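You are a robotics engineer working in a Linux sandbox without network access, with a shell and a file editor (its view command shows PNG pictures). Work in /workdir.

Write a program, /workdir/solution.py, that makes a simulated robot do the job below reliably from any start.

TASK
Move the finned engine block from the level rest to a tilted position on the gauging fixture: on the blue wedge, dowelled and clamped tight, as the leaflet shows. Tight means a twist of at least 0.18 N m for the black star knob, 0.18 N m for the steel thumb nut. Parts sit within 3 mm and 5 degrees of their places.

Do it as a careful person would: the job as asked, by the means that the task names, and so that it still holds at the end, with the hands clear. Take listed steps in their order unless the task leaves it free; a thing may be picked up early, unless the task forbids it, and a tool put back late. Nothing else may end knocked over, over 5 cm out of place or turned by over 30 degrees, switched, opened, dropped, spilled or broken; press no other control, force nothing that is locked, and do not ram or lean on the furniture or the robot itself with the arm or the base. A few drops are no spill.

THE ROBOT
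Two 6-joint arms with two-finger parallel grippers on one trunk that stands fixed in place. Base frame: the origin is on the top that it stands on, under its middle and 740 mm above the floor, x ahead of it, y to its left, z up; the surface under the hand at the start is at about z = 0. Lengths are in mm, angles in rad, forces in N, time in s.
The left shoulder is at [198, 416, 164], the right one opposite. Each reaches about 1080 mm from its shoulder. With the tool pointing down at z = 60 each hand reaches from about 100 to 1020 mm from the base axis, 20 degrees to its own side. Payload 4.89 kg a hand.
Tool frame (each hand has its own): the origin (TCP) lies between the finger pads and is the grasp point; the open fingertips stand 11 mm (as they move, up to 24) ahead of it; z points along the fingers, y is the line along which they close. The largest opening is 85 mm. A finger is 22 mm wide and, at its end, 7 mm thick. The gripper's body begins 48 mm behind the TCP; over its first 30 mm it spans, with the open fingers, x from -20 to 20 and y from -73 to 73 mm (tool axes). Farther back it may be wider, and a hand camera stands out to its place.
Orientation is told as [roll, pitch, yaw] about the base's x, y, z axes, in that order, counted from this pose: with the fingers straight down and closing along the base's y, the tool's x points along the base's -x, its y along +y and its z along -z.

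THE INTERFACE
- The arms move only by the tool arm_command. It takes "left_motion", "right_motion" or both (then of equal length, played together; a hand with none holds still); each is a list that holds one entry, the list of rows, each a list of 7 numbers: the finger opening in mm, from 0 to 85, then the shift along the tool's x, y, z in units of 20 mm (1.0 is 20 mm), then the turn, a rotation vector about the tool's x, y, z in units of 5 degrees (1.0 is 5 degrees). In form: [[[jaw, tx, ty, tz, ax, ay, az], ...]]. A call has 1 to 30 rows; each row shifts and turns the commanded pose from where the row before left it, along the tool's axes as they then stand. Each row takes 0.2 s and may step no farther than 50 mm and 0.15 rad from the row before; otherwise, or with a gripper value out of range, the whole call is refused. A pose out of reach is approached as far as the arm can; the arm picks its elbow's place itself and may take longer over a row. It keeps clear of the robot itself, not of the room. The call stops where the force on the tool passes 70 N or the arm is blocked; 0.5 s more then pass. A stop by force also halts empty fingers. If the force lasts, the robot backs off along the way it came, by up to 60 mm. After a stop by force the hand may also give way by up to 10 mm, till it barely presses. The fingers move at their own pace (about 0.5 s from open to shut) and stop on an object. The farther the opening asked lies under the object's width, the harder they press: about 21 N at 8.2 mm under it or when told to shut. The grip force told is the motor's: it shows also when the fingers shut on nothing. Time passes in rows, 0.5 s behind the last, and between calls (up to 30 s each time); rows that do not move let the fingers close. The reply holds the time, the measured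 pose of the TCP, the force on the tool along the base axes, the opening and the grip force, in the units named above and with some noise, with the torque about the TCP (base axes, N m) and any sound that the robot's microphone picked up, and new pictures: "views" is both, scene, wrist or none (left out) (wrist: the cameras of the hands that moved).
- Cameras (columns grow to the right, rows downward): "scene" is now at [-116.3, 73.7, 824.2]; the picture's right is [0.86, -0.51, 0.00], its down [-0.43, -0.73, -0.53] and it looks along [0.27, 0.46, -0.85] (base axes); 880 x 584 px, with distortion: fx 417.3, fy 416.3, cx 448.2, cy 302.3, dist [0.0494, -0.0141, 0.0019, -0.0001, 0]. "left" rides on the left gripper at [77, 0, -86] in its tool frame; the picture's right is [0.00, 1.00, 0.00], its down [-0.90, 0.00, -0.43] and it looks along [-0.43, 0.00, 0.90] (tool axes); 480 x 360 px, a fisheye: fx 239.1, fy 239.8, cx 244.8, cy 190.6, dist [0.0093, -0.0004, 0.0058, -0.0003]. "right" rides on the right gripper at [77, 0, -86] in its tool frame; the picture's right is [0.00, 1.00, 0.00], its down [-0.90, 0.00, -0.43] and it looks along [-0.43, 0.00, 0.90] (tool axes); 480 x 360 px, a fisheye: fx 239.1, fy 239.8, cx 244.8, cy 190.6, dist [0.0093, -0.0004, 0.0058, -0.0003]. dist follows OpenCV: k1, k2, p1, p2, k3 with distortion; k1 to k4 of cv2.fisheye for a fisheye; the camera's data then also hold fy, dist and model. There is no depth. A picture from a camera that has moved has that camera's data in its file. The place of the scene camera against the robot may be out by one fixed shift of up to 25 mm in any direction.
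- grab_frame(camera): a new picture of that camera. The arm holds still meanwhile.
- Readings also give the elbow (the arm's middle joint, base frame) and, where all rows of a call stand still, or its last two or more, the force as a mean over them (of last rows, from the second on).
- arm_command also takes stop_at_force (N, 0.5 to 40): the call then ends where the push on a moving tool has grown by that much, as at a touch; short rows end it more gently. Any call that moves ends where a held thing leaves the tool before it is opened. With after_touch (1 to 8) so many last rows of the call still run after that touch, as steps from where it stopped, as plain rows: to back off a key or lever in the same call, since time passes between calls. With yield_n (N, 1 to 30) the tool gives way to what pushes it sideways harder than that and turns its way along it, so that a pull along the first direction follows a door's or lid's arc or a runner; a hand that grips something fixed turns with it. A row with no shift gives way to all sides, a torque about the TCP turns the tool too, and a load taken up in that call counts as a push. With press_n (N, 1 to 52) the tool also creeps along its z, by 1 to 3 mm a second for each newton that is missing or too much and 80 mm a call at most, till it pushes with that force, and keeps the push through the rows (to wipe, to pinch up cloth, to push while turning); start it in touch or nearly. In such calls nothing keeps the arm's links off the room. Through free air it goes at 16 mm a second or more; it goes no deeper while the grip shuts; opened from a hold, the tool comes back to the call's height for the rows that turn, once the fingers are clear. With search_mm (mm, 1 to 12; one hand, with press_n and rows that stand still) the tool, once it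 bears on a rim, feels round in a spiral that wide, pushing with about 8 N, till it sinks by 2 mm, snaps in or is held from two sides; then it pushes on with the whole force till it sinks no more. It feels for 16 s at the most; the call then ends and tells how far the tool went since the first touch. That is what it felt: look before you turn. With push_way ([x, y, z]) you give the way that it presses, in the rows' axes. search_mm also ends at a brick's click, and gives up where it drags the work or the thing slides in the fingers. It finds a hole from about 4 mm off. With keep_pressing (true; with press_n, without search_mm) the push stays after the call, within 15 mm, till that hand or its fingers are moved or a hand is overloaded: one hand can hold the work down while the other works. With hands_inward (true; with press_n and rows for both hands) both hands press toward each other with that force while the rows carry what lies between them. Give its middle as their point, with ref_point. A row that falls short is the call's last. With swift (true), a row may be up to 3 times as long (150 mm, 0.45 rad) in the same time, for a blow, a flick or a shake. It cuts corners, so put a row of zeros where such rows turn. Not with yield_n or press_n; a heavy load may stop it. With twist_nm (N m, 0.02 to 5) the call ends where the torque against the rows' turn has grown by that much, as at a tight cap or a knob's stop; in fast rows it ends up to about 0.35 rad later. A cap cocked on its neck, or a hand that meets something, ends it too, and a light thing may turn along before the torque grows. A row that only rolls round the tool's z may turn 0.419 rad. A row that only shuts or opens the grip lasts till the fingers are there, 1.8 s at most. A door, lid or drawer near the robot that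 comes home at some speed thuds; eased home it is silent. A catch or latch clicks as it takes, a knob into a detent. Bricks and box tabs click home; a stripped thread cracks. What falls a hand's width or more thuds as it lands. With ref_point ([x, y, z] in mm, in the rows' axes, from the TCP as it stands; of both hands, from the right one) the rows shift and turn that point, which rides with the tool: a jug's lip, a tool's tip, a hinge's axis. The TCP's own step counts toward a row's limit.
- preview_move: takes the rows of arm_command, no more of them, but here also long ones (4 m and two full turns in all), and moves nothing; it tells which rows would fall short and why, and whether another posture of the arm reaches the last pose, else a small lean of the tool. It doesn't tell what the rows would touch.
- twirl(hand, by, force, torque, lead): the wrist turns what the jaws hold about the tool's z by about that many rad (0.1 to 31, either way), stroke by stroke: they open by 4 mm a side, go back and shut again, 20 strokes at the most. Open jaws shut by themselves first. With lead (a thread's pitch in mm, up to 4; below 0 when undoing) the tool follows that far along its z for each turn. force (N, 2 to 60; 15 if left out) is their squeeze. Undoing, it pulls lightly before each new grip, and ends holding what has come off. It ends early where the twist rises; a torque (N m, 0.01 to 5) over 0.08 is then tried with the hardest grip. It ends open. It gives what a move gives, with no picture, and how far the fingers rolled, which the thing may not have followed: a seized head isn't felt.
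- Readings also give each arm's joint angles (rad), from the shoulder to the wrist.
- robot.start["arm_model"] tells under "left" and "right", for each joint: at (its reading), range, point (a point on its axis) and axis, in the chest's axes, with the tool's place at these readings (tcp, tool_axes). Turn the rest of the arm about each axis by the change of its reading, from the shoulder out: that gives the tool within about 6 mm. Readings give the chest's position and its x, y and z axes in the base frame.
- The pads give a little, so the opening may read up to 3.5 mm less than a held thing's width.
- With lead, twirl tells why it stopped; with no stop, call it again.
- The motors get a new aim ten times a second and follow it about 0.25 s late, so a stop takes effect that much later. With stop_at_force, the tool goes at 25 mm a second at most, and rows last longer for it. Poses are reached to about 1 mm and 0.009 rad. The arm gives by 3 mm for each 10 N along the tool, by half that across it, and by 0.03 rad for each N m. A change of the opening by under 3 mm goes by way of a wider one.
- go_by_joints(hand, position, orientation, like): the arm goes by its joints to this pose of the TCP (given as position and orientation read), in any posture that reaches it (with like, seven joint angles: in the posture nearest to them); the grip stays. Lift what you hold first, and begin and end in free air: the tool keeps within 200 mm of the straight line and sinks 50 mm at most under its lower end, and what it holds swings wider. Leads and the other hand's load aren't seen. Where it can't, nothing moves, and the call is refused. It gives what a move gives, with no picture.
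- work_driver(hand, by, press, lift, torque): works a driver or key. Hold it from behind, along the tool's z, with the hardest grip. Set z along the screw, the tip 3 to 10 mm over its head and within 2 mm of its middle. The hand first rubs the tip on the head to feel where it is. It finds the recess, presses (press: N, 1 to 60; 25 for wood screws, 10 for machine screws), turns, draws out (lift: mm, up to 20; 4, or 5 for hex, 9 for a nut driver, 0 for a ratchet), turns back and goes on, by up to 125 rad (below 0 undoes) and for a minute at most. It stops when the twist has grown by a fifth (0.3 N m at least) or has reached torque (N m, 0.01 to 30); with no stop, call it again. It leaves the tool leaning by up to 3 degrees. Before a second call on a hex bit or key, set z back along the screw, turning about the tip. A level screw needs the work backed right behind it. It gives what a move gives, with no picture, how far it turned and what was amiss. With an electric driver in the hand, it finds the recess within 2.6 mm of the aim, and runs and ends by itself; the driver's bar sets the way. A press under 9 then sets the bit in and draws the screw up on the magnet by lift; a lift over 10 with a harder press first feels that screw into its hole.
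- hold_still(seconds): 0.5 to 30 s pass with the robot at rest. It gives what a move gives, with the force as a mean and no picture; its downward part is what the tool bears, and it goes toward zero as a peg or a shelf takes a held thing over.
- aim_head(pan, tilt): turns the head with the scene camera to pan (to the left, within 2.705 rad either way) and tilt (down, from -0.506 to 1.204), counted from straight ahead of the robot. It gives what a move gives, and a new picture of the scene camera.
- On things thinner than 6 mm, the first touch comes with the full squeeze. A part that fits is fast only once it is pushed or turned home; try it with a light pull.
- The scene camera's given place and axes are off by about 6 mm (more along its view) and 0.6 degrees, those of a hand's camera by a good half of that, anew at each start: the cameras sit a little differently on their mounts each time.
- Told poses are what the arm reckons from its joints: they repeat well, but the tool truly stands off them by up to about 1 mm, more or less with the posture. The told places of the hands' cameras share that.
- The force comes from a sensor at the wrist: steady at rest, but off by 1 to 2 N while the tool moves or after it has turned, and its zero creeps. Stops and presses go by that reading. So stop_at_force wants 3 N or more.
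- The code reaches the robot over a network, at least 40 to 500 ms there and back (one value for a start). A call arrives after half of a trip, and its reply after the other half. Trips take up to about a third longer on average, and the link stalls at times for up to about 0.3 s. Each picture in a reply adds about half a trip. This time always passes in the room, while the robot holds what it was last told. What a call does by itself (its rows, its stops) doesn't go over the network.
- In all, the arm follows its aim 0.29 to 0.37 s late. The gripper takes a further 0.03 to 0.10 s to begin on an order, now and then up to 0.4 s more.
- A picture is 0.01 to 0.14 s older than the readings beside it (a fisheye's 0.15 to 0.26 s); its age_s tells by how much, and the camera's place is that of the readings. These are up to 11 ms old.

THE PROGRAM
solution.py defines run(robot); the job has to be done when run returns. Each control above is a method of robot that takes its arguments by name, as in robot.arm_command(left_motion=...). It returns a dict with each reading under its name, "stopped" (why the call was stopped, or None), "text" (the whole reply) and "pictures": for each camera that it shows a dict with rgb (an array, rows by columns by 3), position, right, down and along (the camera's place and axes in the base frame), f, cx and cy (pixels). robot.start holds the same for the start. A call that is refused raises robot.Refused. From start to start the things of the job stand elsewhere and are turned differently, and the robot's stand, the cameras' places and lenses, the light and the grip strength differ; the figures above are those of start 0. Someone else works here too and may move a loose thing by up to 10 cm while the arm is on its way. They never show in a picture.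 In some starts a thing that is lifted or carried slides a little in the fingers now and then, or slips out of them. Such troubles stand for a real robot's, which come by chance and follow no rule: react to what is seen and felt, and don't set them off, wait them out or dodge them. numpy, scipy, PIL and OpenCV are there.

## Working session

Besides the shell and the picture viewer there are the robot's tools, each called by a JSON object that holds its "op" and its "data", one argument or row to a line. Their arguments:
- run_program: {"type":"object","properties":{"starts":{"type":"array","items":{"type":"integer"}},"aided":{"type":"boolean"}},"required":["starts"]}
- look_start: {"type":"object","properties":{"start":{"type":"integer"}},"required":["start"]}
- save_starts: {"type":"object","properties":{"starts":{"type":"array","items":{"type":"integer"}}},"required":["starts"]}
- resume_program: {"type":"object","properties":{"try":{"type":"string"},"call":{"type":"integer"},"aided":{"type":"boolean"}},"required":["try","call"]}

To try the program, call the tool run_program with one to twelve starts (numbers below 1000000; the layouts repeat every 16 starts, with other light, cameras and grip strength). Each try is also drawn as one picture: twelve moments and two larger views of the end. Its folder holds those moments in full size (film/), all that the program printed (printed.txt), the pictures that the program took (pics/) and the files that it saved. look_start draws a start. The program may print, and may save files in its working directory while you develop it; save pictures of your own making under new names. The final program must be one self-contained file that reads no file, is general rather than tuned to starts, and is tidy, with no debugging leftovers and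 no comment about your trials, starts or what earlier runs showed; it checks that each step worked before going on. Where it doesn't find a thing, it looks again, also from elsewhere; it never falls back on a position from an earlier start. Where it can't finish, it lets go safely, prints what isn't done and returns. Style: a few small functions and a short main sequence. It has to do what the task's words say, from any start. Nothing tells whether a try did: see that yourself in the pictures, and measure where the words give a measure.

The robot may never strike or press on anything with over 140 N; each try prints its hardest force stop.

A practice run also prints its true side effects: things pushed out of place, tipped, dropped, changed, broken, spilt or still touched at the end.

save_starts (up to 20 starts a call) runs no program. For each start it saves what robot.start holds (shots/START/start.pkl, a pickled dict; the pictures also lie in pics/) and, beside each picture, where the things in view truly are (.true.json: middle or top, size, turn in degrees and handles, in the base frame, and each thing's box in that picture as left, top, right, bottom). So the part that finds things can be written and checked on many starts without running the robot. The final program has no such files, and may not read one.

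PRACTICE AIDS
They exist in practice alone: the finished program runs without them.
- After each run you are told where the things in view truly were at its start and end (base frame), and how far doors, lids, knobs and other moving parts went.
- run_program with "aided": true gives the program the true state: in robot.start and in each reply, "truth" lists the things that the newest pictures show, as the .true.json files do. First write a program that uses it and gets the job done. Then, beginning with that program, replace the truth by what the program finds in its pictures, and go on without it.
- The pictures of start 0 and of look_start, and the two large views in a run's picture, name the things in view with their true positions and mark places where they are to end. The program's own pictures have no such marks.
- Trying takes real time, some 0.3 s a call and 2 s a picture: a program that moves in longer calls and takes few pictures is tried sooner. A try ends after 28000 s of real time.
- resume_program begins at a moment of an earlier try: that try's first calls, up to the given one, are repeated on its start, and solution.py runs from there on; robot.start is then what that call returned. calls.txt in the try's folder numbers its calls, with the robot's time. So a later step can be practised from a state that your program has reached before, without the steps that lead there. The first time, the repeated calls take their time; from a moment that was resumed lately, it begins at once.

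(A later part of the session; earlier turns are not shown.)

```bash
cd /workdir; cat geo.py vis.py; cat summ.py
```

```text
from vis import *
def T(p=(0,0,0),rv=(0,0,0)):
    M=np.eye(4);M[:3,:3]=Rot.from_rotvec(rv).as_matrix();M[:3,3]=p;return M
def app(M,P): return np.asarray(P,float)@M[:3,:3].T+M[:3,3]
def circ(r,z,x=0,y=0,n=24,ph=0):
    a=np.arange(n)*2*np.pi/n+ph;k=r*(2/(1+np.cos(np.pi/n)) if n>8 else 1)
    return np.c_[x+k*np.cos(a),y+k*np.sin(a),np.full(n,float(z))]
def rectp(x0,x1,hy,z,y=0): return np.array([[x0,y-hy,z],[x1,y-hy,z],[x1,y+hy,z],[x0,y+hy,z]],float)
def rrect(hx,hy,r,z):
    o=[]
    for k,(sx,sy) in enumerate([(1,1),(-1,1),(-1,-1),(1,-1)]):
        for a in k*np.pi/2+np.linspace(0,np.pi/2,5): o.append([sx*(hx-r)+r*np.cos(a),sy*(hy-r)+r*np.sin(a),z])
    return np.array(o,float)
class Model:
    def __init__(s): s.E=[];s.N=[];s.soft=[];s.S=[]
    def loft(s,A,B,M=np.eye(4),rims=(1,1),sides=True):
        A=app(M,A);B=app(M,B);c=(A.mean(0)+B.mean(0))/2;A2=np.roll(A,-1,0);B2=np.roll(B,-1,0)
        def out(n,p):
            n=n/np.linalg.norm(n,axis=-1,keepdims=True);return n*np.sign(((p-c)*n).sum(-1,keepdims=True))
        ns=out(np.cross(A2-A,B-A),A);na=out(np.cross(A[1]-A[0],A[len(A)//2+0 if len(A)>4 else 2]-A[0]),A[0]);nb=out(np.cross(B[1]-B[0],B[len(A)//2 if len(A)>4 else 2]-B[0]),B[0])
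        n=np.vstack([ns,na,nb]);s.S.append(np.c_[n,-(n*np.vstack([A,A[:1],B[:1]])).sum(1)])
        for i in range(len(A)):
            if rims[0]: s.E.append([A[i],A2[i]]);s.N.append([ns[i],na]);s.soft.append(rims[0]==2)
            if rims[1]: s.E.append([B[i],B2[i]]);s.N.append([ns[i],nb]);s.soft.append(rims[1]==2)
            if sides: s.E.append([A[i],B[i]]);s.N.append([ns[i],ns[i-1]]);s.soft.append(ns[i]@ns[i-1]>0.8)
    def line(s,A,M=np.eye(4),n=(0,0,1)):
        A=app(M,A);n=M[:3,:3]@np.array(n,float)
        for i in range(len(A)): s.E.append([A[i-1],A[i]]);s.N.append([n,n]);s.soft.append(False)
    def done(s):
        s.E=np.array(s.E);s.N=np.array(s.N);s.soft=np.array(s.soft);return s
def samples(m,step=3):
    L=np.linalg.norm(m.E[:,1]-m.E[:,0],axis=1);n=np.maximum(1,(L/step).astype(int))
    idx=np.repeat(np.arange(len(L)),n);t=np.concatenate([(np.arange(k)+.5)/k for k in n]);return idx,t
def pts(m,idx,t): return m.E[idx,0]+(m.E[idx,1]-m.E[idx,0])*t[:,None]
def hidden(P,eye,S):
    h=np.zeros(len(P),bool)
    for pl in S:
        a=P@pl[:,:3].T+pl[:,3]+0.3;b=eye@pl[:,:3].T+pl[:,3]+0.3
        with np.errstate(all='ignore'): t=a/(a-b)
        lo=np.where((a>0)&(b<=0),t,0).max(1);hi=np.where((a<=0)&(b>0),t,1).min(1)
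        h|=(lo<hi)&~((a>0)&(b>0)).any(1)
    return h
def fingermask(d):
    g=cv2.GaussianBlur(d['rgb'].max(2),(0,0),1);m=np.zeros(g.shape,np.uint8)
    for p in ([[140,222],[166,222],[176,255],[176,320],[330,320],[318,255],[320,222],[345,222],[375,270],[430,275],[480,340],[480,360],[0,360],[10,340],[60,275],[110,270]],): cv2.fillPoly(m,[np.array(p)],1)
    yy,xx=np.mgrid[:360,:480];m[np.hypot(xx-d['cx'],yy-d['cy'])>232]=1
    return m
def match(m,M,d,corr,rng,step=3,thr=3):
    idx,t=samples(m,step);P=pts(m,idx,t);R,p=camframe(d,corr);eye=app(np.linalg.inv(M),p)
    f=np.einsum('nkj,nj->nk',m.N[idx],eye-P)>0
    v=np.where(m.soft[idx],f[:,0]!=f[:,1],f.any(1));idx,t,P=idx[v],t[v],P[v]
    v=~hidden(P,eye,m.S);idx,t,P=idx[v],t[v],P[v]
    u=proj(d,app(M,P),corr);D=m.E[idx,1]-m.E[idx,0];tg=proj(d,app(M,P+0.01*D/np.linalg.norm(D,axis=1)[:,None]),corr)-u
    tg/=np.linalg.norm(tg,axis=1)[:,None];n=tg[:,::-1]*[1,-1]
    if 'mask' not in d: d['mask']=fingermask(d);d['fl']=cv2.GaussianBlur(d['rgb'].astype(np.float32),(0,0),.6)
    v=(u[:,0]>3)&(u[:,0]<476)&(u[:,1]>3)&(u[:,1]<356);v[v]=d['mask'][u[v,1].astype(int),u[v,0].astype(int)]==0
    idx,t,u,n,tg=idx[v],t[v],u[v],n[v],tg[v]
    if not len(u): return idx,t,u,n,np.zeros(0)
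    s=np.arange(-rng-1,rng+1.01,.5);pr=0
    for k in(-1,0,1):
        g=(u[:,None]+s[None,:,None]*n[:,None]+k*tg[:,None]).astype(np.float32);pr=pr+cv2.remap(d['fl'],g[...,0],g[...,1],cv2.INTER_CUBIC)/3
    G=np.linalg.norm(pr[:,2:]-pr[:,:-2],axis=2);s=s[1:-1]
    pk=(G[:,1:-1]>=G[:,:-2])&(G[:,1:-1]>=G[:,2:]);sc=pk*G[:,1:-1]*np.exp(-.5*(s[1:-1]/rng*1.3)**2);j=sc.argmax(1)+1;i=np.arange(len(j))
    a,b,c=G[i,j-1],G[i,j],G[i,j+1];off=s[j]+.25*(a-c)/np.minimum(a-2*b+c,-1e-6)
    v=sc.max(1)>thr
    return idx[v],t[v],(u+off[:,None]*n)[v],n[v],np.minimum(b[v]/25,1)
def bundle(items,views,corr,ranges=(6,4,3,2,2,1.5),fixcorr=False):
    "items: list of dict(build,dims,pose(6: xyz,rotvec),free mask,views)"
    for rng in ranges:
        ms=[[ (d,)+match(it['build'](it['dims']),T(it['pose'][:3],it['pose'][3:]),d,corr,rng) for d in it.get('views',views)] for it in items]
        def unpack(x):
            c=corr+x[:6]*[1,1,1,.01,.01,.01]*(not fixcorr);k=6;o=[]
            for it in items:
                p=it['pose']+x[k:k+6]*it['free']*[1,1,1,.01,.01,.01];k+=6;dm=dict(it['dims'])
                for n in it['vary']: dm[n]+=x[k];k+=1
                o.append((p,dm))
            return c,o
        cache={}
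        def res(x):
            c,o=unpack(x);r=[x*.3]
            for i,(it,(p,dm),mm) in enumerate(zip(items,o,ms)):
                key=(i,tuple(dm.values()))
                if key not in cache: cache[key]=it['build'](dm)
                m=cache[key];M=T(p[:3],p[3:])
                for d,idx,t,u,n,w in mm:
                    if len(t): r.append(((proj(d,app(M,pts(m,idx,t)),c)-u)*n).sum(1)*w)
            return np.concatenate(r)
        x=np.zeros(6+sum(6+len(it['vary']) for it in items))
        for _ in range(3):
            r=res(x);J=np.array([(res(x+1e-3*e)-r)/1e-3 for e in np.eye(len(x))]).T;dx=0*x
            for _ in range(8):
                w=1/(1+((r+J@dx)/(0.12*rng))**2);w[:len(x)]=1;dx=-np.linalg.solve(J.T@(J*w[:,None]),J.T@(w*r))
            x=x+dx
            if np.abs(dx).max()<.3: break
        corr,o=unpack(x)
        for it,(p,dm) in zip(items,o): it['pose']=p;it['dims']=dm
        print(rng,'med',np.median(np.abs(res(x))).round(3),'corr',corr[:3].round(2),np.degrees(corr[3:]).round(2))
    for it in items: print(it['pose'][:3].round(2),np.degrees(it['pose'][3:]).round(2),{k:round(float(v),2) for k,v in it['dims'].items()})
    return corr
def overlay(items,d,corr,sc=3):
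    im=cv2.resize(d['rgb'],None,fx=sc,fy=sc,interpolation=cv2.INTER_CUBIC)
    for it in items:
        m=it['build'](it['dims']);M=T(it['pose'][:3],it['pose'][3:]);idx,t,u,n,w=match(m,M,d,corr,4,1.5,-1)
        for q in proj(d,app(M,pts(m,idx,t)),corr): cv2.circle(im,tuple(((q+.5)*sc-.5).round().astype(int)),0,(255,0,255),-1)
    return im
def pin(m,x,r,z0,z1,z2,rt,M=np.eye(4),y=0):
    m.loft(circ(r,z0,x,y),circ(r,z1,x,y),M,rims=(1,2));m.loft(circ(r,z1,x,y),circ(rt,z2,x,y),M,rims=(0,1))
def fixture(D):
    m=Model();h=D['h'];m.loft(rectp(D['x0'],D['x1'],D['hy'],0,D['yc']),rectp(D['x0'],D['x1'],D['hy'],h,D['yc']),rims=(0,1))
    m.loft(rectp(D['p0'],D['p1'],D['py'],h),rectp(D['p0'],D['p1'],D['py'],D['ph']))
    pin(m,0,D['r'],h,D['z1'],D['z2'],D['rt']);pin(m,D['sx'],D['sr'],h,D['sz1'],D['sz2'],D['srt'])
    for k in('l0','l1'): pin(m,D[k],D['r'],D['ph'],D['lz1'],D['lz2'],D['rt'])
    for x in(D['b0'],D['b1']):
        for y in(-1,1):
            m.line(circ(D['br'],D['bz'],x,D['yc']+y*D['by']));m.loft(circ(6,h,x,D['yc']+y*D['by']),circ(6,h+6,x,D['yc']+y*D['by']),rims=(0,0),sides=False)
    m.line(rectp(D['t0'],D['t1'],D['th'],h,D['ty']));m.line(rectp(D['v0'],D['v1'],D['th'],h,D['ty']))
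    return m.done()
def wedge(D):
    m=Model();h=D['h'];m.loft(rectp(D['x0'],D['x1'],D['hy'],0),rectp(D['x0'],D['x1'],D['hy'],h))
    m.line(circ(D['r0'],h));m.line(circ(D['r1'],h,D['sx']))
    F=T((D['fx'],0,D['fz']),(0,np.radians(D['a']),0))
    m.loft(rectp(-D['fl'],D['fl'],D['hy'],-D['ft']),rectp(-D['fl'],D['fl'],D['hy'],0),F,rims=(2,1))
    m.loft(rectp(D['w0'],D['w1'],D['hy'],h),app(F,rectp(-D['fl']+1,D['fl']-1,D['hy'],-D['ft'])),rims=(0,0),sides=False)
    for s in(-1,1): m.line(circ(D['dr'],0,s*D['dx']),F)
    pin(m,0,D['sr'],0,D['sz1'],D['sz2'],D['srt'],F)
    return m.done()
def block(D):
    m=Model();m.loft(rectp(-D['fx'],D['fx'],D['fy'],0),rectp(-D['fx'],D['fx'],D['fy'],D['fh']))
    m.loft(rectp(-D['cx'],D['cx'],D['cy'],D['fh']),rectp(-D['cx'],D['cx'],D['cy'],D['ch']))
    m.loft(rrect(D['t'],D['t'],D['tr'],D['ch']+3),rrect(D['t'],D['t'],D['tr'],D['h']),rims=(0,1))
    m.line(circ(D['br'],D['h']));m.line(circ(D['br'],0),n=(0,0,-1))
    for s in(-1,1):
        m.line(circ(D['dr'],D['fh'],s*D['dx']));m.line(circ(D['dr'],0,s*D['dx']),n=(0,0,-1))
        for q in(-1,1): m.line(circ(D['sr'],D['h'],s*D['sx'],q*D['sx'],12))
        m.line(circ(D['pr'],D['py']),T((0,0,D['pz']),(s*np.pi/2,0,0)))
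    return m.done()
def lathe(D,hole=True):
    m=Model();m.loft(circ(D['r0'],0),circ(D['r0'],D['z0']),rims=(1,0));m.loft(circ(D['r1'],D['z0']),circ(D['r1'],D['z1']));m.line(circ(D['hr'],D['z1']));return m.done()
def dowel(D):
    m=Model();m.loft(circ(D['r'],D['c']),circ(D['r'],36-D['c']),rims=(2,2));m.loft(circ(D['r'],36-D['c']),circ(D['rt'],36),rims=(0,1));m.loft(circ(D['r'],D['c']),circ(D['rt'],0),rims=(0,1));return m.done()
import numpy as np, cv2, json, glob
from scipy.spatial.transform import Rotation as Rot
from scipy.optimize import least_squares
def load(f):
    d=json.load(open(f.replace('.png','.json')));d['rgb']=cv2.imread(f)[:,:,::-1].copy();d['file']=f;return d
def camframe(d,corr=None):
    R=np.array([d['right'],d['down'],d['along']]).T;u,s,v=np.linalg.svd(R);R=u@v;p=np.array(d['position'],float)
    if corr is not None: p=p+R@corr[:3];R=R@Rot.from_rotvec(corr[3:6]).as_matrix()
    return R,p
def proj(d,P,corr=None):
    R,p=camframe(d,corr);q=(np.asarray(P,float)-p)@R
    r=np.hypot(q[...,0],q[...,1])+1e-9;th=np.arctan2(r,q[...,2]);k=d['dist'];t2=th*th
    s=th*(1+t2*(k[0]+t2*(k[1]+t2*(k[2]+t2*k[3]))))/r
    return np.stack([d['f']*s*q[...,0]+d['cx'],d['fy']*s*q[...,1]+d['cy']],-1)
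def rect(d,o,u,v,nu,nv,corr=None):
    g=np.array(o,float)+np.arange(nu)[None,:,None]*np.array(u)+np.arange(nv)[:,None,None]*np.array(v)
    m=proj(d,g,corr).astype(np.float32)
    return cv2.remap(d['rgb'],m[...,0],m[...,1],cv2.INTER_CUBIC)
def grid(im,o1,o2,s1,s2,step=10):
    im=im.copy();h,w=im.shape[:2]
    for i in range(w):
        a=o1+i*s1
        if abs(a/step-round(a/step))<1e-6:
            cv2.line(im,(i,0),(i,6),(255,255,0),1);im[::6,i]=(255,255,0)
            if round(a/step)%2==0: cv2.putText(im,str(int(round(a))),(i-8,18),0,0.35,(255,0,0),1)
    for j in range(h):
        a=o2+j*s2
        if abs(a/step-round(a/step))<1e-6:
            im[j,::6]=(255,255,0);cv2.putText(im,str(int(round(a))),(0,j+4),0,0.35,(255,0,0),1)
    return im
def save(f,im): cv2.imwrite(f,np.ascontiguousarray(im[:,:,::-1]))
import json,glob,pickle,sys
for s in range(16):
    seen={}
    for c in ['scene','left','right']:
        for t in json.load(open(f'shots/{s}/pics/000_{c}.true.json'))['things']:
            seen[(t['name'],tuple(t['centre']))]=t
    d=pickle.load(open(f'shots/{s}/start.pkl','rb'))
    print('---',s,d['left_position'],d['right_position'],d['head pan, tilt'],d['pictures']['scene']['position'], d['chest position'])
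    for k,t in sorted(seen.items()):
        if t['name'] in('hinge pin','nylon washer','flanged bush','red locking cap'): continue
        print('  ',{a:b for a,b in t.items() if a!='box'})
```

```bash
cd /workdir; python3 summ.py | head -80; cat exp/selfcol.py; cat shots/0/pics/000_scene.true.json | head -c 3000
```

```text
--- 0 [207.7, 918.7, 255.4] [387.7, 25.5, 321.3] [1.035, 1.007] [-116.3   73.7  824.2] [0.2, -0.1, 164.0]
   {'name': 'black star knob', 'centre': [411.0, 653.0, 13.0], 'size': [39.0, 39.0, 26.0], 'yaw': -5.0, 'tilt': 0, 'foot_top_z': [0.0, 27.0]}
   {'name': 'blue tilt wedge', 'centre': [260.0, 187.0, 50.0], 'size': [180.0, 56.0, 170.0], 'yaw': -90.0, 'tilt': 20, 'foot_top_z': [-61.0, 160.0]}
   {'name': 'brass clamp disc', 'centre': [176.0, 858.0, 8.0], 'size': [50.0, 50.0, 15.0], 'yaw': 133.0, 'tilt': 0, 'foot_top_z': [0.0, 15.0]}
   {'name': 'dowel holder', 'centre': [330.0, 840.0, 8.0], 'size': [90.0, 34.0, 16.0], 'yaw': -90.0, 'tilt': 0, 'foot_top_z': [0.0, 16.0]}
   {'name': 'finned engine block', 'centre': [187.0, 635.0, 49.0], 'size': [100.0, 56.0, 78.0], 'yaw': 42.0, 'tilt': 11, 'foot_top_z': [0.0, 97.0]}
   {'name': 'peg board', 'centre': [320.0, -115.0, 13.0], 'size': [220.0, 200.0, 26.0], 'yaw': -90.0, 'tilt': 0, 'foot_top_z': [0.0, 26.0]}
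   {'name': 'steel dowel', 'centre': [359.0, 919.0, 18.0], 'size': [12.0, 12.0, 36.0], 'yaw': -111.0, 'tilt': 0, 'foot_top_z': [0.0, 36.0]}
   {'name': 'steel dowel', 'centre': [388.0, 710.0, 18.0], 'size': [12.0, 12.0, 36.0], 'yaw': -152.0, 'tilt': 0, 'foot_top_z': [0.0, 36.0]}
   {'name': 'steel thumb nut', 'centre': [429.0, 890.0, 9.0], 'size': [30.0, 30.0, 18.0], 'yaw': 172.0, 'tilt': 0, 'foot_top_z': [0.0, 18.0]}
--- 1 [207.8, 916.1, 321.0] [473.0, 42.9, 284.1] [0.846, 1.147] [-112.    54.4  813.1] [0.1, -0.1, 163.9]
   {'name': 'black star knob', 'centre': [156.0, 908.0, 13.0], 'size': [39.0, 39.0, 26.0], 'yaw': 110.0, 'tilt': 0, 'foot_top_z': [0.0, 27.0]}
   {'name': 'blue tilt wedge', 'centre': [260.0, 187.0, 50.0], 'size': [180.0, 56.0, 170.0], 'yaw': -90.0, 'tilt': 20, 'foot_top_z': [-61.0, 160.0]}
   {'name': 'brass clamp disc', 'centre': [421.0, 641.0, 8.0], 'size': [50.0, 50.0, 15.0], 'yaw': -38.0, 'tilt': 0, 'foot_top_z': [0.0, 15.0]}
   {'name': 'dowel holder', 'centre': [330.0, 840.0, 8.0], 'size': [90.0, 34.0, 16.0], 'yaw': -90.0, 'tilt': 0, 'foot_top_z': [0.0, 16.0]}
   {'name': 'finned engine block', 'centre': [231.0, 825.0, 28.0], 'size': [100.0, 56.0, 78.0], 'yaw': 39.0, 'tilt': 90, 'foot_top_z': [0.0, 56.0]}
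   {'name': 'peg board', 'centre': [320.0, -115.0, 13.0], 'size': [220.0, 200.0, 26.0], 'yaw': -90.0, 'tilt': 0, 'foot_top_z': [0.0, 26.0]}
   {'name': 'red tilt wedge', 'centre': [365.0, 194.0, 58.0], 'size': [188.0, 56.0, 149.0], 'yaw': -90.0, 'tilt': 10, 'foot_top_z': [-32.0, 147.0]}
   {'name': 'steel dowel', 'centre': [451.0, 708.0, 18.0], 'size': [12.0, 12.0, 36.0], 'yaw': 122.0, 'tilt': 0, 'foot_top_z': [0.0, 36.0]}
   {'name': 'steel dowel', 'centre': [496.0, 904.0, 18.0], 'size': [12.0, 12.0, 36.0], 'yaw': 91.0, 'tilt': 0, 'foot_top_z': [0.0, 36.0]}
   {'name': 'steel thumb nut', 'centre': [256.0, 890.0, 9.0], 'size': [30.0, 30.0, 18.0], 'yaw': -83.0, 'tilt': 0, 'foot_top_z': [0.0, 18.0]}
--- 2 [208.2, 915.5, 282.7] [475.1, 1.8, 292.5] [1.04, 0.956] [-114.5   77.7  828.7] [0.0, -0.1, 164.1]
   {'name': 'black star knob', 'centre': [504.0, 749.0, 13.0], 'size': [39.0, 39.0, 26.0], 'yaw': 162.0, 'tilt': 0, 'foot_top_z': [0.0, 27.0]}
   {'name': 'blue tilt wedge', 'centre': [260.0, 187.0, 50.0], 'size': [180.0, 56.0, 170.0], 'yaw': -90.0, 'tilt': 20, 'foot_top_z': [-61.0, 160.0]}
   {'name': 'brass clamp disc', 'centre': [205.0, 791.0, 8.0], 'size': [50.0, 50.0, 15.0], 'yaw': 100.0, 'tilt': 0, 'foot_top_z': [0.0, 15.0]}
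   {'name': 'dowel holder', 'centre': [330.0, 840.0, 8.0], 'size': [90.0, 34.0, 16.0], 'yaw': -90.0, 'tilt': 0, 'foot_top_z': [0.0, 16.0]}
   {'name': 'finned engine block', 'centre': [384.0, 658.0, 39.0], 'size': [100.0, 56.0, 78.0], 'yaw': 87.0, 'tilt': 0, 'foot_top_z': [0.0, 78.0]}
   {'name': 'peg board', 'centre': [320.0, -115.0, 13.0], 'size': [220.0, 200.0, 26.0], 'yaw': -90.0, 'tilt': 0, 'foot_top_z': [0.0, 26.0]}
   {'name': 'red tilt wedge', 'centre': [365.0, 194.0, 58.0], 'size': [188.0, 56.0, 149.0], 'yaw': -90.0, 'tilt': 10, 'foot_top_z': [-32.0, 147.0]}
   {'name': 'steel dowel', 'centre': [163.0, 714.0, 18.0], 'size': [12.0, 12.0, 36.0], 'yaw': -36.0, 'tilt': 0, 'foot_top_z': [0.0, 36.0]}
   {'name': 'steel dowel', 'centre': [195.0, 674.0, 18.0], 'size': [12.0, 12.0, 36.0], 'yaw': 22.0, 'tilt': 0, 'foot_top_z': [0.0, 36.0]}
   {'name': 'steel thumb nut', 'centre': [193.0, 894.0, 9.0], 'size': [30.0, 30.0, 18.0], 'yaw': -135.0, 'tilt': 0, 'foot_top_z': [0.0, 18.0]}
--- 3 [349.9, 899.6, 354.1] [387.0, 36.5, 313.4] [0.881, 1.047] [-107.7   63.4  820.9] [-0.1, 0.1, 164.0]
   {'name': 'black star knob', 'centre': [84.0, 720.0, 13.0], 'size': [39.0, 39.0, 26.0], 'yaw': -105.0, 'tilt': 0, 'foot_top_z': [0.0, 27.0]}
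   {'name': 'blue tilt wedge', 'centre': [260.0, 187.0, 50.0], 'size': [180.0, 56.0, 170.0], 'yaw': -90.0, 'tilt': 20, 'foot_top_z': [-61.0, 160.0]}
   {'name': 'brass clamp disc', 'centre': [403.0, 949.0, 8.0], 'size': [50.0, 50.0, 15.0], 'yaw': 78.0, 'tilt': 0, 'foot_top_z': [0.0, 15.0]}
   {'name': 'finned engine block', 'centre': [280.0, 692.0, 63.0], 'size': [100.0, 56.0, 78.0], 'yaw': 142.0, 'tilt': 0, 'foot_top_z': [24.0, 102.0]}
   {'name': 'peg board', 'centre': [320.0, -115.0, 13.0], 'size': [220.0, 200.0, 26.0], 'yaw': -90.0, 'tilt': 0, 'foot_top_z': [0.0, 26.0]}
   {'name': 'red tilt wedge', 'centre': [365.0, 194.0, 58.0], 'size': [188.0, 56.0, 149.0], 'yaw': -90.0, 'tilt': 10, 'foot_top_z': [-32.0, 147.0]}
   {'name': 'steel dowel', 'centre': [189.0, 632.0, 18.0], 'size': [12.0, 12.0, 36.0], 'yaw': 123.0, 'tilt': 0, 'foot_top_z': [0.0, 36.0]}
   {'name': 'steel dowel', 'centre': [222.0, 800.0, 18.0], 'size': [12.0, 12.0, 36.0], 'yaw': -53.0, 'tilt': 0, 'foot_top_z': [0.0, 36.0]}
   {'name': 'steel thumb nut', 'centre': [187.0, 870.0, 9.0], 'size': [30.0, 30.0, 18.0], 'yaw': 82.0, 'tilt': 0, 'foot_top_z': [0.0, 18.0]}
--- 4 [345.0, 840.3, 293.3] [473.3, 38.0, 275.8] [0.735, 0.967] [-93.7  59.8 827.8] [-0.0, -0.2, 164.0]
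   {'name': 'black star knob', 'centre': [170.0, 624.0, 13.0], 'size': [39.0, 39.0, 26.0], 'yaw': 51.0, 'tilt': 0, 'foot_top_z': [0.0, 27.0]}
   {'name': 'blue tilt wedge', 'centre': [260.0, 187.0, 50.0], 'size': [180.0, 56.0, 170.0], 'yaw': -90.0, 'tilt': 20, 'foot_top_z': [-61.0, 160.0]}
   {'name': 'brass clamp disc', 'centre': [158.0, 776.0, 8.0], 'size': [50.0, 50.0, 15.0], 'yaw': -163.0, 'tilt': 0, 'foot_top_z': [0.0, 15.0]}
   {'name': 'dowel holder', 'centre': [330.0, 840.0, 8.0], 'size': [90.0, 34.0, 16.0], 'yaw': -90.0, 'tilt': 0, 'foot_top_z': [0.0, 16.0]}
   {'name': 'finned engine block', 'centre': [261.0, 454.0, 55.0], 'size': [100.0, 56.0, 78.0], 'yaw': -68.0, 'tilt': 0, 'foot_top_z': [16.0, 94.0]}
   {'name': 'peg board', 'centre': [320.0, -115.0, 13.0], 'size': [220.0, 200.0, 26.0], 'yaw': -90.0, 'tilt': 0, 'foot_top_z': [0.0, 26.0]}
   {'name': 'red tilt wedge', 'centre': [365.0, 194.0, 58.0], 'size': [188.0, 56.0, 149.0], 'yaw': -90.0, 'tilt': 10, 'foot_top_z': [-32.0, 147.0]}
   {'name': 'steel dowel', 'centre': [96.0, 815.0, 18.0], 'size': [12.0, 12.0, 36.0], 'yaw': -149.0, 'tilt': 0, 'foot_top_z': [0.0, 36.0]}
   {'name': 'steel dowel', 'centre': [167.0, 551.0, 18.0], 'size': [12.0, 12.0, 36.0], 'yaw': -80.0, 'tilt': 0, 'foot_top_z': [0.0, 36.0]}
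   {'name': 'steel thumb nut', 'centre': [499.0, 737.0, 9.0], 'size': [30.0, 30.0, 18.0], 'yaw': 52.0, 'tilt': 0, 'foot_top_z': [0.0, 18.0]}
--- 5 [346.1, 843.8, 339.8] [388.3, 22.7, 323.3] [0.955, 0.941] [-107.1   74.5  830.1] [0.1, -0.1, 164.0]
   {'name': 'black star knob', 'centre': [519.0, 921.0, 13.0], 'size': [39.0, 39.0, 26.0], 'yaw': -7.0, 'tilt': 0, 'foot_top_z': [0.0, 27.0]}
   {'name': 'blue tilt wedge', 'centre': [260.0, 187.0, 50.0], 'size': [180.0, 56.0, 170.0], 'yaw': -90.0, 'tilt': 20, 'foot_top_z': [-61.0, 160.0]}
   {'name': 'brass clamp disc', 'centre': [99.0, 656.0, 8.0], 'size': [50.0, 50.0, 15.0], 'yaw': -73.0, 'tilt': 0, 'foot_top_z': [0.0, 15.0]}
   {'name': 'dowel holder', 'centre': [330.0, 840.0, 8.0], 'size': [90.0, 34.0, 16.0], 'yaw': -90.0, 'tilt': 0, 'foot_top_z': [0.0, 16.0]}
   {'name': 'finned engine block', 'centre': [243.0, 480.0, 55.0], 'size': [100.0, 56.0, 78.0], 'yaw': 60.0, 'tilt': 0, 'foot_top_z': [16.0, 94.0]}
   {'name': 'peg board', 'centre': [320.0, -115.0, 13.0], 'size': [220.0, 200.0, 26.0], 'yaw': -90.0, 'tilt': 0, 'foot_top_z': [0.0, 26.0]}
   {'name': 'steel dowel', 'centre': [399.0, 1041.0, 18.0], 'size': [12.0, 12.0, 36.0], 'yaw': 149.0, 'tilt': 0, 'foot_top_z': [0.0, 36.0]}
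   {'name': 'steel dowel', 'centre': [445.0, 631.0, 18.0], 'size': [12.0, 12.0, 36.0], 'yaw': -90.0, 'tilt': 0, 'foot_top_z': [0.0, 36.0]}
   {'name': 'steel thumb nut', 'centre': [242.0, 867.0, 9.0], 'size': [30.0, 30.0, 18.0], 'yaw': -52.0, 'tilt': 0, 'foot_top_z': [0.0, 18.0]}
--- 6 [207.2, 920.4, 297.1] [473.8, 32.3, 250.1] [0.798, 1.122] [-107.6   53.7  815. ] [-0.0, -0.1, 163.9]
   {'name': 'black star knob', 'centre': [301.0, 848.0, 13.0], 'size': [39.0, 39.0, 26.0], 'yaw': 117.0, 'tilt': 0, 'foot_top_z': [0.0, 27.0]}
   {'name': 'blue tilt wedge', 'centre': [210.0, 187.0, 50.0], 'size': [180.0, 56.0, 170.0], 'yaw': -90.0, 'tilt': 20, 'foot_top_z': [-61.0, 160.0]}
   {'name': 'brass clamp disc', 'centre': [75.0, 765.0, 8.0], 'size': [50.0, 50.0, 15.0], 'yaw': -72.0, 'tilt': 0, 'foot_top_z': [0.0, 15.0]}
   {'name': 'dowel holder', 'centre': [341.0, 752.0, 8.0], 'size': [90.0, 34.0, 16.0], 'yaw': -78.0, 'tilt': 0, 'foot_top_z': [0.0, 16.0]}
   {'name': 'finned engine block', 'centre': [441.0, 760.0, 28.0], 'size': [100.0, 56.0, 78.0], 'yaw': -86.0, 'tilt': 90, 'foot_top_z': [0.0, 56.0]}
   {'name': 'peg board', 'centre': [270.0, -115.0, 13.0], 'size': [220.0, 200.0, 26.0], 'yaw': -90.0, 'tilt': 0, 'foot_top_z': [0.0, 26.0]}
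   {'name': 'red tilt wedge', 'centre': [315.0, 194.0, 58.0], 'size': [188.0, 56.0, 149.0], 'yaw': -90.0, 'tilt': 10, 'foot_top_z': [-32.0, 147.0]}
   {'name': 'steel dowel', 'centre': [226.0, 963.0, 18.0], 'size': [12.0, 12.0, 36.0], 'yaw': 96.0, 'tilt': 0, 'foot_top_z': [0.0, 36.0]}
   {'name': 'steel dowel', 'centre': [389.0, 600.0, 18.0], 'size': [12.0, 12.0, 36.0], 'yaw': 68.0, 'tilt': 0, 'foot_top_z': [0.0, 36.0]}
   {'name': 'steel thumb nut', 'centre': [504.0, 825.0, 9.0], 'size': [30.0, 30.0, 18.0], 'yaw': 38.0, 'tilt': 0, 'foot_top_z': [0.0, 18.0]}
--- 7 [208.2, 914.5, 317.7] [467.0, 87.1, 334.7] [0.733, 0.995] [-95.5  58.  825.3] [0.1, 0.1, 163.9]
   {'name': 'black star knob', 'centre': [53.0, 703.0, 13.0], 'size': [39.0, 39.0, 26.0], 'yaw': 7.0, 'tilt': 0, 'foot_top_z': [0.0, 27.0]}
   {'name': 'blue tilt wedge', 'centre': [260.0, 187.0, 50.0], 'size': [180.0, 56.0, 170.0], 'yaw': -90.0, 'tilt': 20, 'foot_top_z': [-61.0, 160.0]}
   {'name': 'brass clamp disc', 'centre': [403.0, 929.0, 8.0], 'size': [50.0, 50.0, 15.0], 'yaw': 101.0, 'tilt': 0, 'foot_top_z': [0.0, 15.0]}
   {'name': 'dowel holder', 'centre': [330.0, 840.0, 8.0], 'size': [90.0, 34.0, 16.0], 'yaw': -90.0, 'tilt': 0, 'foot_top_z': [0.0, 16.0]}
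   {'name': 'finned engine block', 'centre': [319.0, 512.0, 55.0], 'size': [100.0, 56.0, 78.0], 'yaw': -69.0, 'tilt': 0, 'foot_top_z': [16.0, 94.0]}
import sys;sys.path.insert(0,'/workdir')
from lib import *
import json,re,collections
D=json.load(open('/workdir/runs/009_start3/selfcol.json'))
C=collections.Counter();B=[]
for far,near,R,jaw,t in D:
    m=re.search(r'\(row (\d): (.*?); short by ([\d.]+) mm and ([\d.]+)',t)
    if not m: C['ok']+=1;continue
    C[m[1]+m[2]]+=1
    if m[1]=='5' and 'body' in m[2] or 'itself' in m[2]:
        far,near,R=map(np.array,(far,near,R));p=near+(far-near)/420*float(m[3]);B.append((p,R,jaw,ik(p,R),float(m[4])))
print(C)
import pickle;pickle.dump(B,open('/workdir/exp/bound.pkl','wb'))
Q=np.array([b[3] for b in B]);W=np.array([b[0]-242*b[1][:,2]-[60,420,0] for b in B]);P=np.array([b[0]-[60,420,0] for b in B])
from scipy.optimize import least_squares
print(len(B),np.percentile([b[4] for b in B],[50,90,99]),np.percentile(Q[:,2],[0,10,50,90,100]))
Rm=np.array([b[1] for b in B]);Pp=np.array([b[0] for b in B]);J=np.array([b[2] for b in B])
z=np.array([0,0,1.]);q0,q1,q3,q4,q5,q6=Q.T[:,:,None];f=np.c_[np.cos(q0),-np.sin(q0),0*q0];l=np.cross(f,z);b=np.array([60,420,164.])+0*f
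up=np.sin(q1)*f+np.cos(q1)*z;el=b+425*up;fo=np.sin(q1+q3)*f+np.cos(q1+q3)*z;w1=el+392.2*fo;a=q1+q3-q4;e=np.cos(a)*f-np.sin(a)*z;w=w1+133.8*l+100*e;tz=Rm[:,:,2];tx=Rm[:,:,0];ty=Rm[:,:,1]
def sd(A,Bb,C,Dd):
    t=np.linspace(0,1,25)[None,:,None];X=A[:,None]+(Bb-A)[:,None]*t;d=(Dd-C)[:,None]
    s=np.clip(((X-C[:,None])*d).sum(-1)/((d*d).sum(-1)+1e-9),0,1);return np.linalg.norm(X-C[:,None]-s[...,None]*d,axis=-1).min(1)
print(np.histogram(Q[:,2],np.arange(2.2,2.85,.04)))
x0=dict(bz=25,br=60,s1=140,sr=70,ur=60,u0=60,a0=0,a1=80,ar=60,e0=-10,e1=60,er=55,t0=-10,t1=90,tr=55,g1=160,gr=55,cx=82,cz=-93,cr=28,fy=45,fz=-50,fr2=36,ty=10,tz=10,tr2=20,q3=279,oy=60,oy2=0)
def gaps(v):
    X=dict(zip(x0,v));F=dict(base=(b-164*z,b+X['bz']*z,X['br']),sh=(b,b+X['s1']*l,X['sr']),up=(b+138*l+X['u0']*up,el+138*l,X['ur']))
    jj=J[:,None]
    M=dict(w1=(w1+X['a0']*l,w1+X['a1']*l,X['ar']),w2=(w1+133.8*l+X['e0']*e,w1+133.8*l+X['e1']*e,X['er']),w3=(w+X['t0']*tz,w+X['t1']*tz,X['tr']),gr=(w+100*tz,w+X['g1']*tz,X['gr']),cam=(Pp+X['cx']*tx+X['cz']*tz,Pp+X['cz']*tz,X['cr']),fin=(Pp+X['fz']*tz+X['fy']*ty,Pp+X['fz']*tz-X['fy']*ty,X['fr2']),tip=(Pp+X['tz']*tz+(X['ty']+30+X['oy2']*(jj-57)/55)*ty,Pp+X['tz']*tz-(X['ty']+30+X['oy2']*(jj-57)/55)*ty,X['tr2']))
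    G={(i,k):sd(m[0],m[1],n[0],n[1])-m[2]-n[2] for i,m in M.items() for k,n in F.items()};G['q3']=(X['q3']/100-Q[:,2])*400
    return G
v0=np.array(list(x0.values()),float)
def res(v): return np.r_[np.min(list(gaps(v).values()),0),(v-v0)*.1]
print(np.percentile(res(v0)[:len(B)],[1,10,50,90,99]).round(1))
s=least_squares(lambda d:res(v0+d-100),100+0*v0,loss='soft_l1',f_scale=2,diff_step=1e-3);s.x=v0+s.x-100;G=gaps(s.x)
print(dict(zip(x0,s.x.round().tolist())));r=res(s.x)[:len(B)];print(np.percentile(r,[0,1,10,50,90,99,100]).round(1))
k=np.argmin(list(G.values()),0)
for i,n in enumerate(G):
    if (k==i).any(): print(n,(k==i).sum(),np.percentile(r[k==i],[0,10,50,90,100]).round(1))
{"time_s": 0.0, "things": [{"name": "blue tilt wedge", "centre": [260.0, 187.0, 50.0], "size": [180.0, 56.0, 170.0], "yaw": -90.0, "tilt": 20, "foot_top_z": [-61.0, 160.0], "box": [537, 346, 622, 438]}, {"name": "steel dowel", "centre": [388.0, 710.0, 18.0], "size": [12.0, 12.0, 36.0], "yaw": -152.0, "tilt": 0, "foot_top_z": [0.0, 36.0]}, {"name": "steel dowel", "centre": [359.0, 919.0, 18.0], "size": [12.0, 12.0, 36.0], "yaw": -111.0, "tilt": 0, "foot_top_z": [0.0, 36.0], "box": [440, 158, 444, 171]}, {"name": "finned engine block", "centre": [187.0, 635.0, 49.0], "size": [100.0, 56.0, 78.0], "yaw": 42.0, "tilt": 11, "foot_top_z": [0.0, 97.0], "box": [423, 227, 459, 269]}, {"name": "brass clamp disc", "centre": [176.0, 858.0, 8.0], "size": [50.0, 50.0, 15.0], "yaw": 133.0, "tilt": 0, "foot_top_z": [0.0, 15.0], "box": [385, 195, 404, 211]}, {"name": "steel thumb nut", "centre": [429.0, 890.0, 9.0], "size": [30.0, 30.0, 18.0], "yaw": 172.0, "tilt": 0, "foot_top_z": [0.0, 18.0], "box": [462, 159, 473, 169]}, {"name": "black star knob", "centre": [411.0, 653.0, 13.0], "size": [39.0, 39.0, 26.0], "yaw":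 -5.0, "tilt": 0, "foot_top_z": [0.0, 27.0]}, {"name": "dowel holder", "centre": [330.0, 840.0, 8.0], "size": [90.0, 34.0, 16.0], "yaw": -90.0, "tilt": 0, "foot_top_z": [0.0, 16.0], "box": [434, 174, 461, 201]}, {"name": "hinge pin", "centre": [385.0, -63.0, 47.0], "size": [22.0, 21.0, 74.0], "yaw": -90.0, "tilt": 0, "foot_top_z": [10.0, 84.0], "box": [728, 468, 764, 486]}, {"name": "nylon washer", "centre": [320.0, -37.0, 21.0], "size": [26.0, 25.0, 4.0], "yaw": -90.0, "tilt": 0, "foot_top_z": [19.0, 23.0], "box": [691, 475, 709, 493]}, {"name": "nylon washer", "centre": [320.0, -89.0, 21.0], "size": [26.0, 25.0, 4.0], "yaw": -90.0, "tilt": 0, "foot_top_z": [19.0, 23.0], "box": [716, 505, 734, 523]}, {"name": "flanged bush", "centre": [255.0, -37.0, 18.0], "size": [24.0, 23.0, 16.0], "yaw": -90.0, "tilt": 0, "foot_top_z": [10.0, 26.0], "box": [662, 498, 678, 514]}, {"name": "hinge pin", "centre": [385.0, -167.0, 47.0], "size": [22.0, 21.0, 74.0], "yaw": -90.0, "tilt": 0, "foot_top_z": [10.0, 84.0], "box": [783, 531, 826, 548]}, {"name": "red locking cap", "centre": [320.0, -141.0, 18.0], "size": [22.0, 21.0, 16.0], "yaw": 0.0, "tilt": 0, "foot_top_z": [10.0, 26.0], "box": [742, 537, 761, 554]}, {"name": "peg board", "centre": [320.0, -115.0, 13.0], "size": [220.0, 200.0, 26.0], "yaw": -90.0, "tilt": 0, "foot_top_z": [0.0, 26.0], "box": [639, 439, 838, 615]}, {"name": "flanged bush", "centre": [255.0, -89.0, 18.0], "size": [24.0, 23.0, 16.0], "yaw": -90.0, "tilt": 0, "foot_top_z": [10.0, 26.0], "box": [687, 528, 704, 545]}]}
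```

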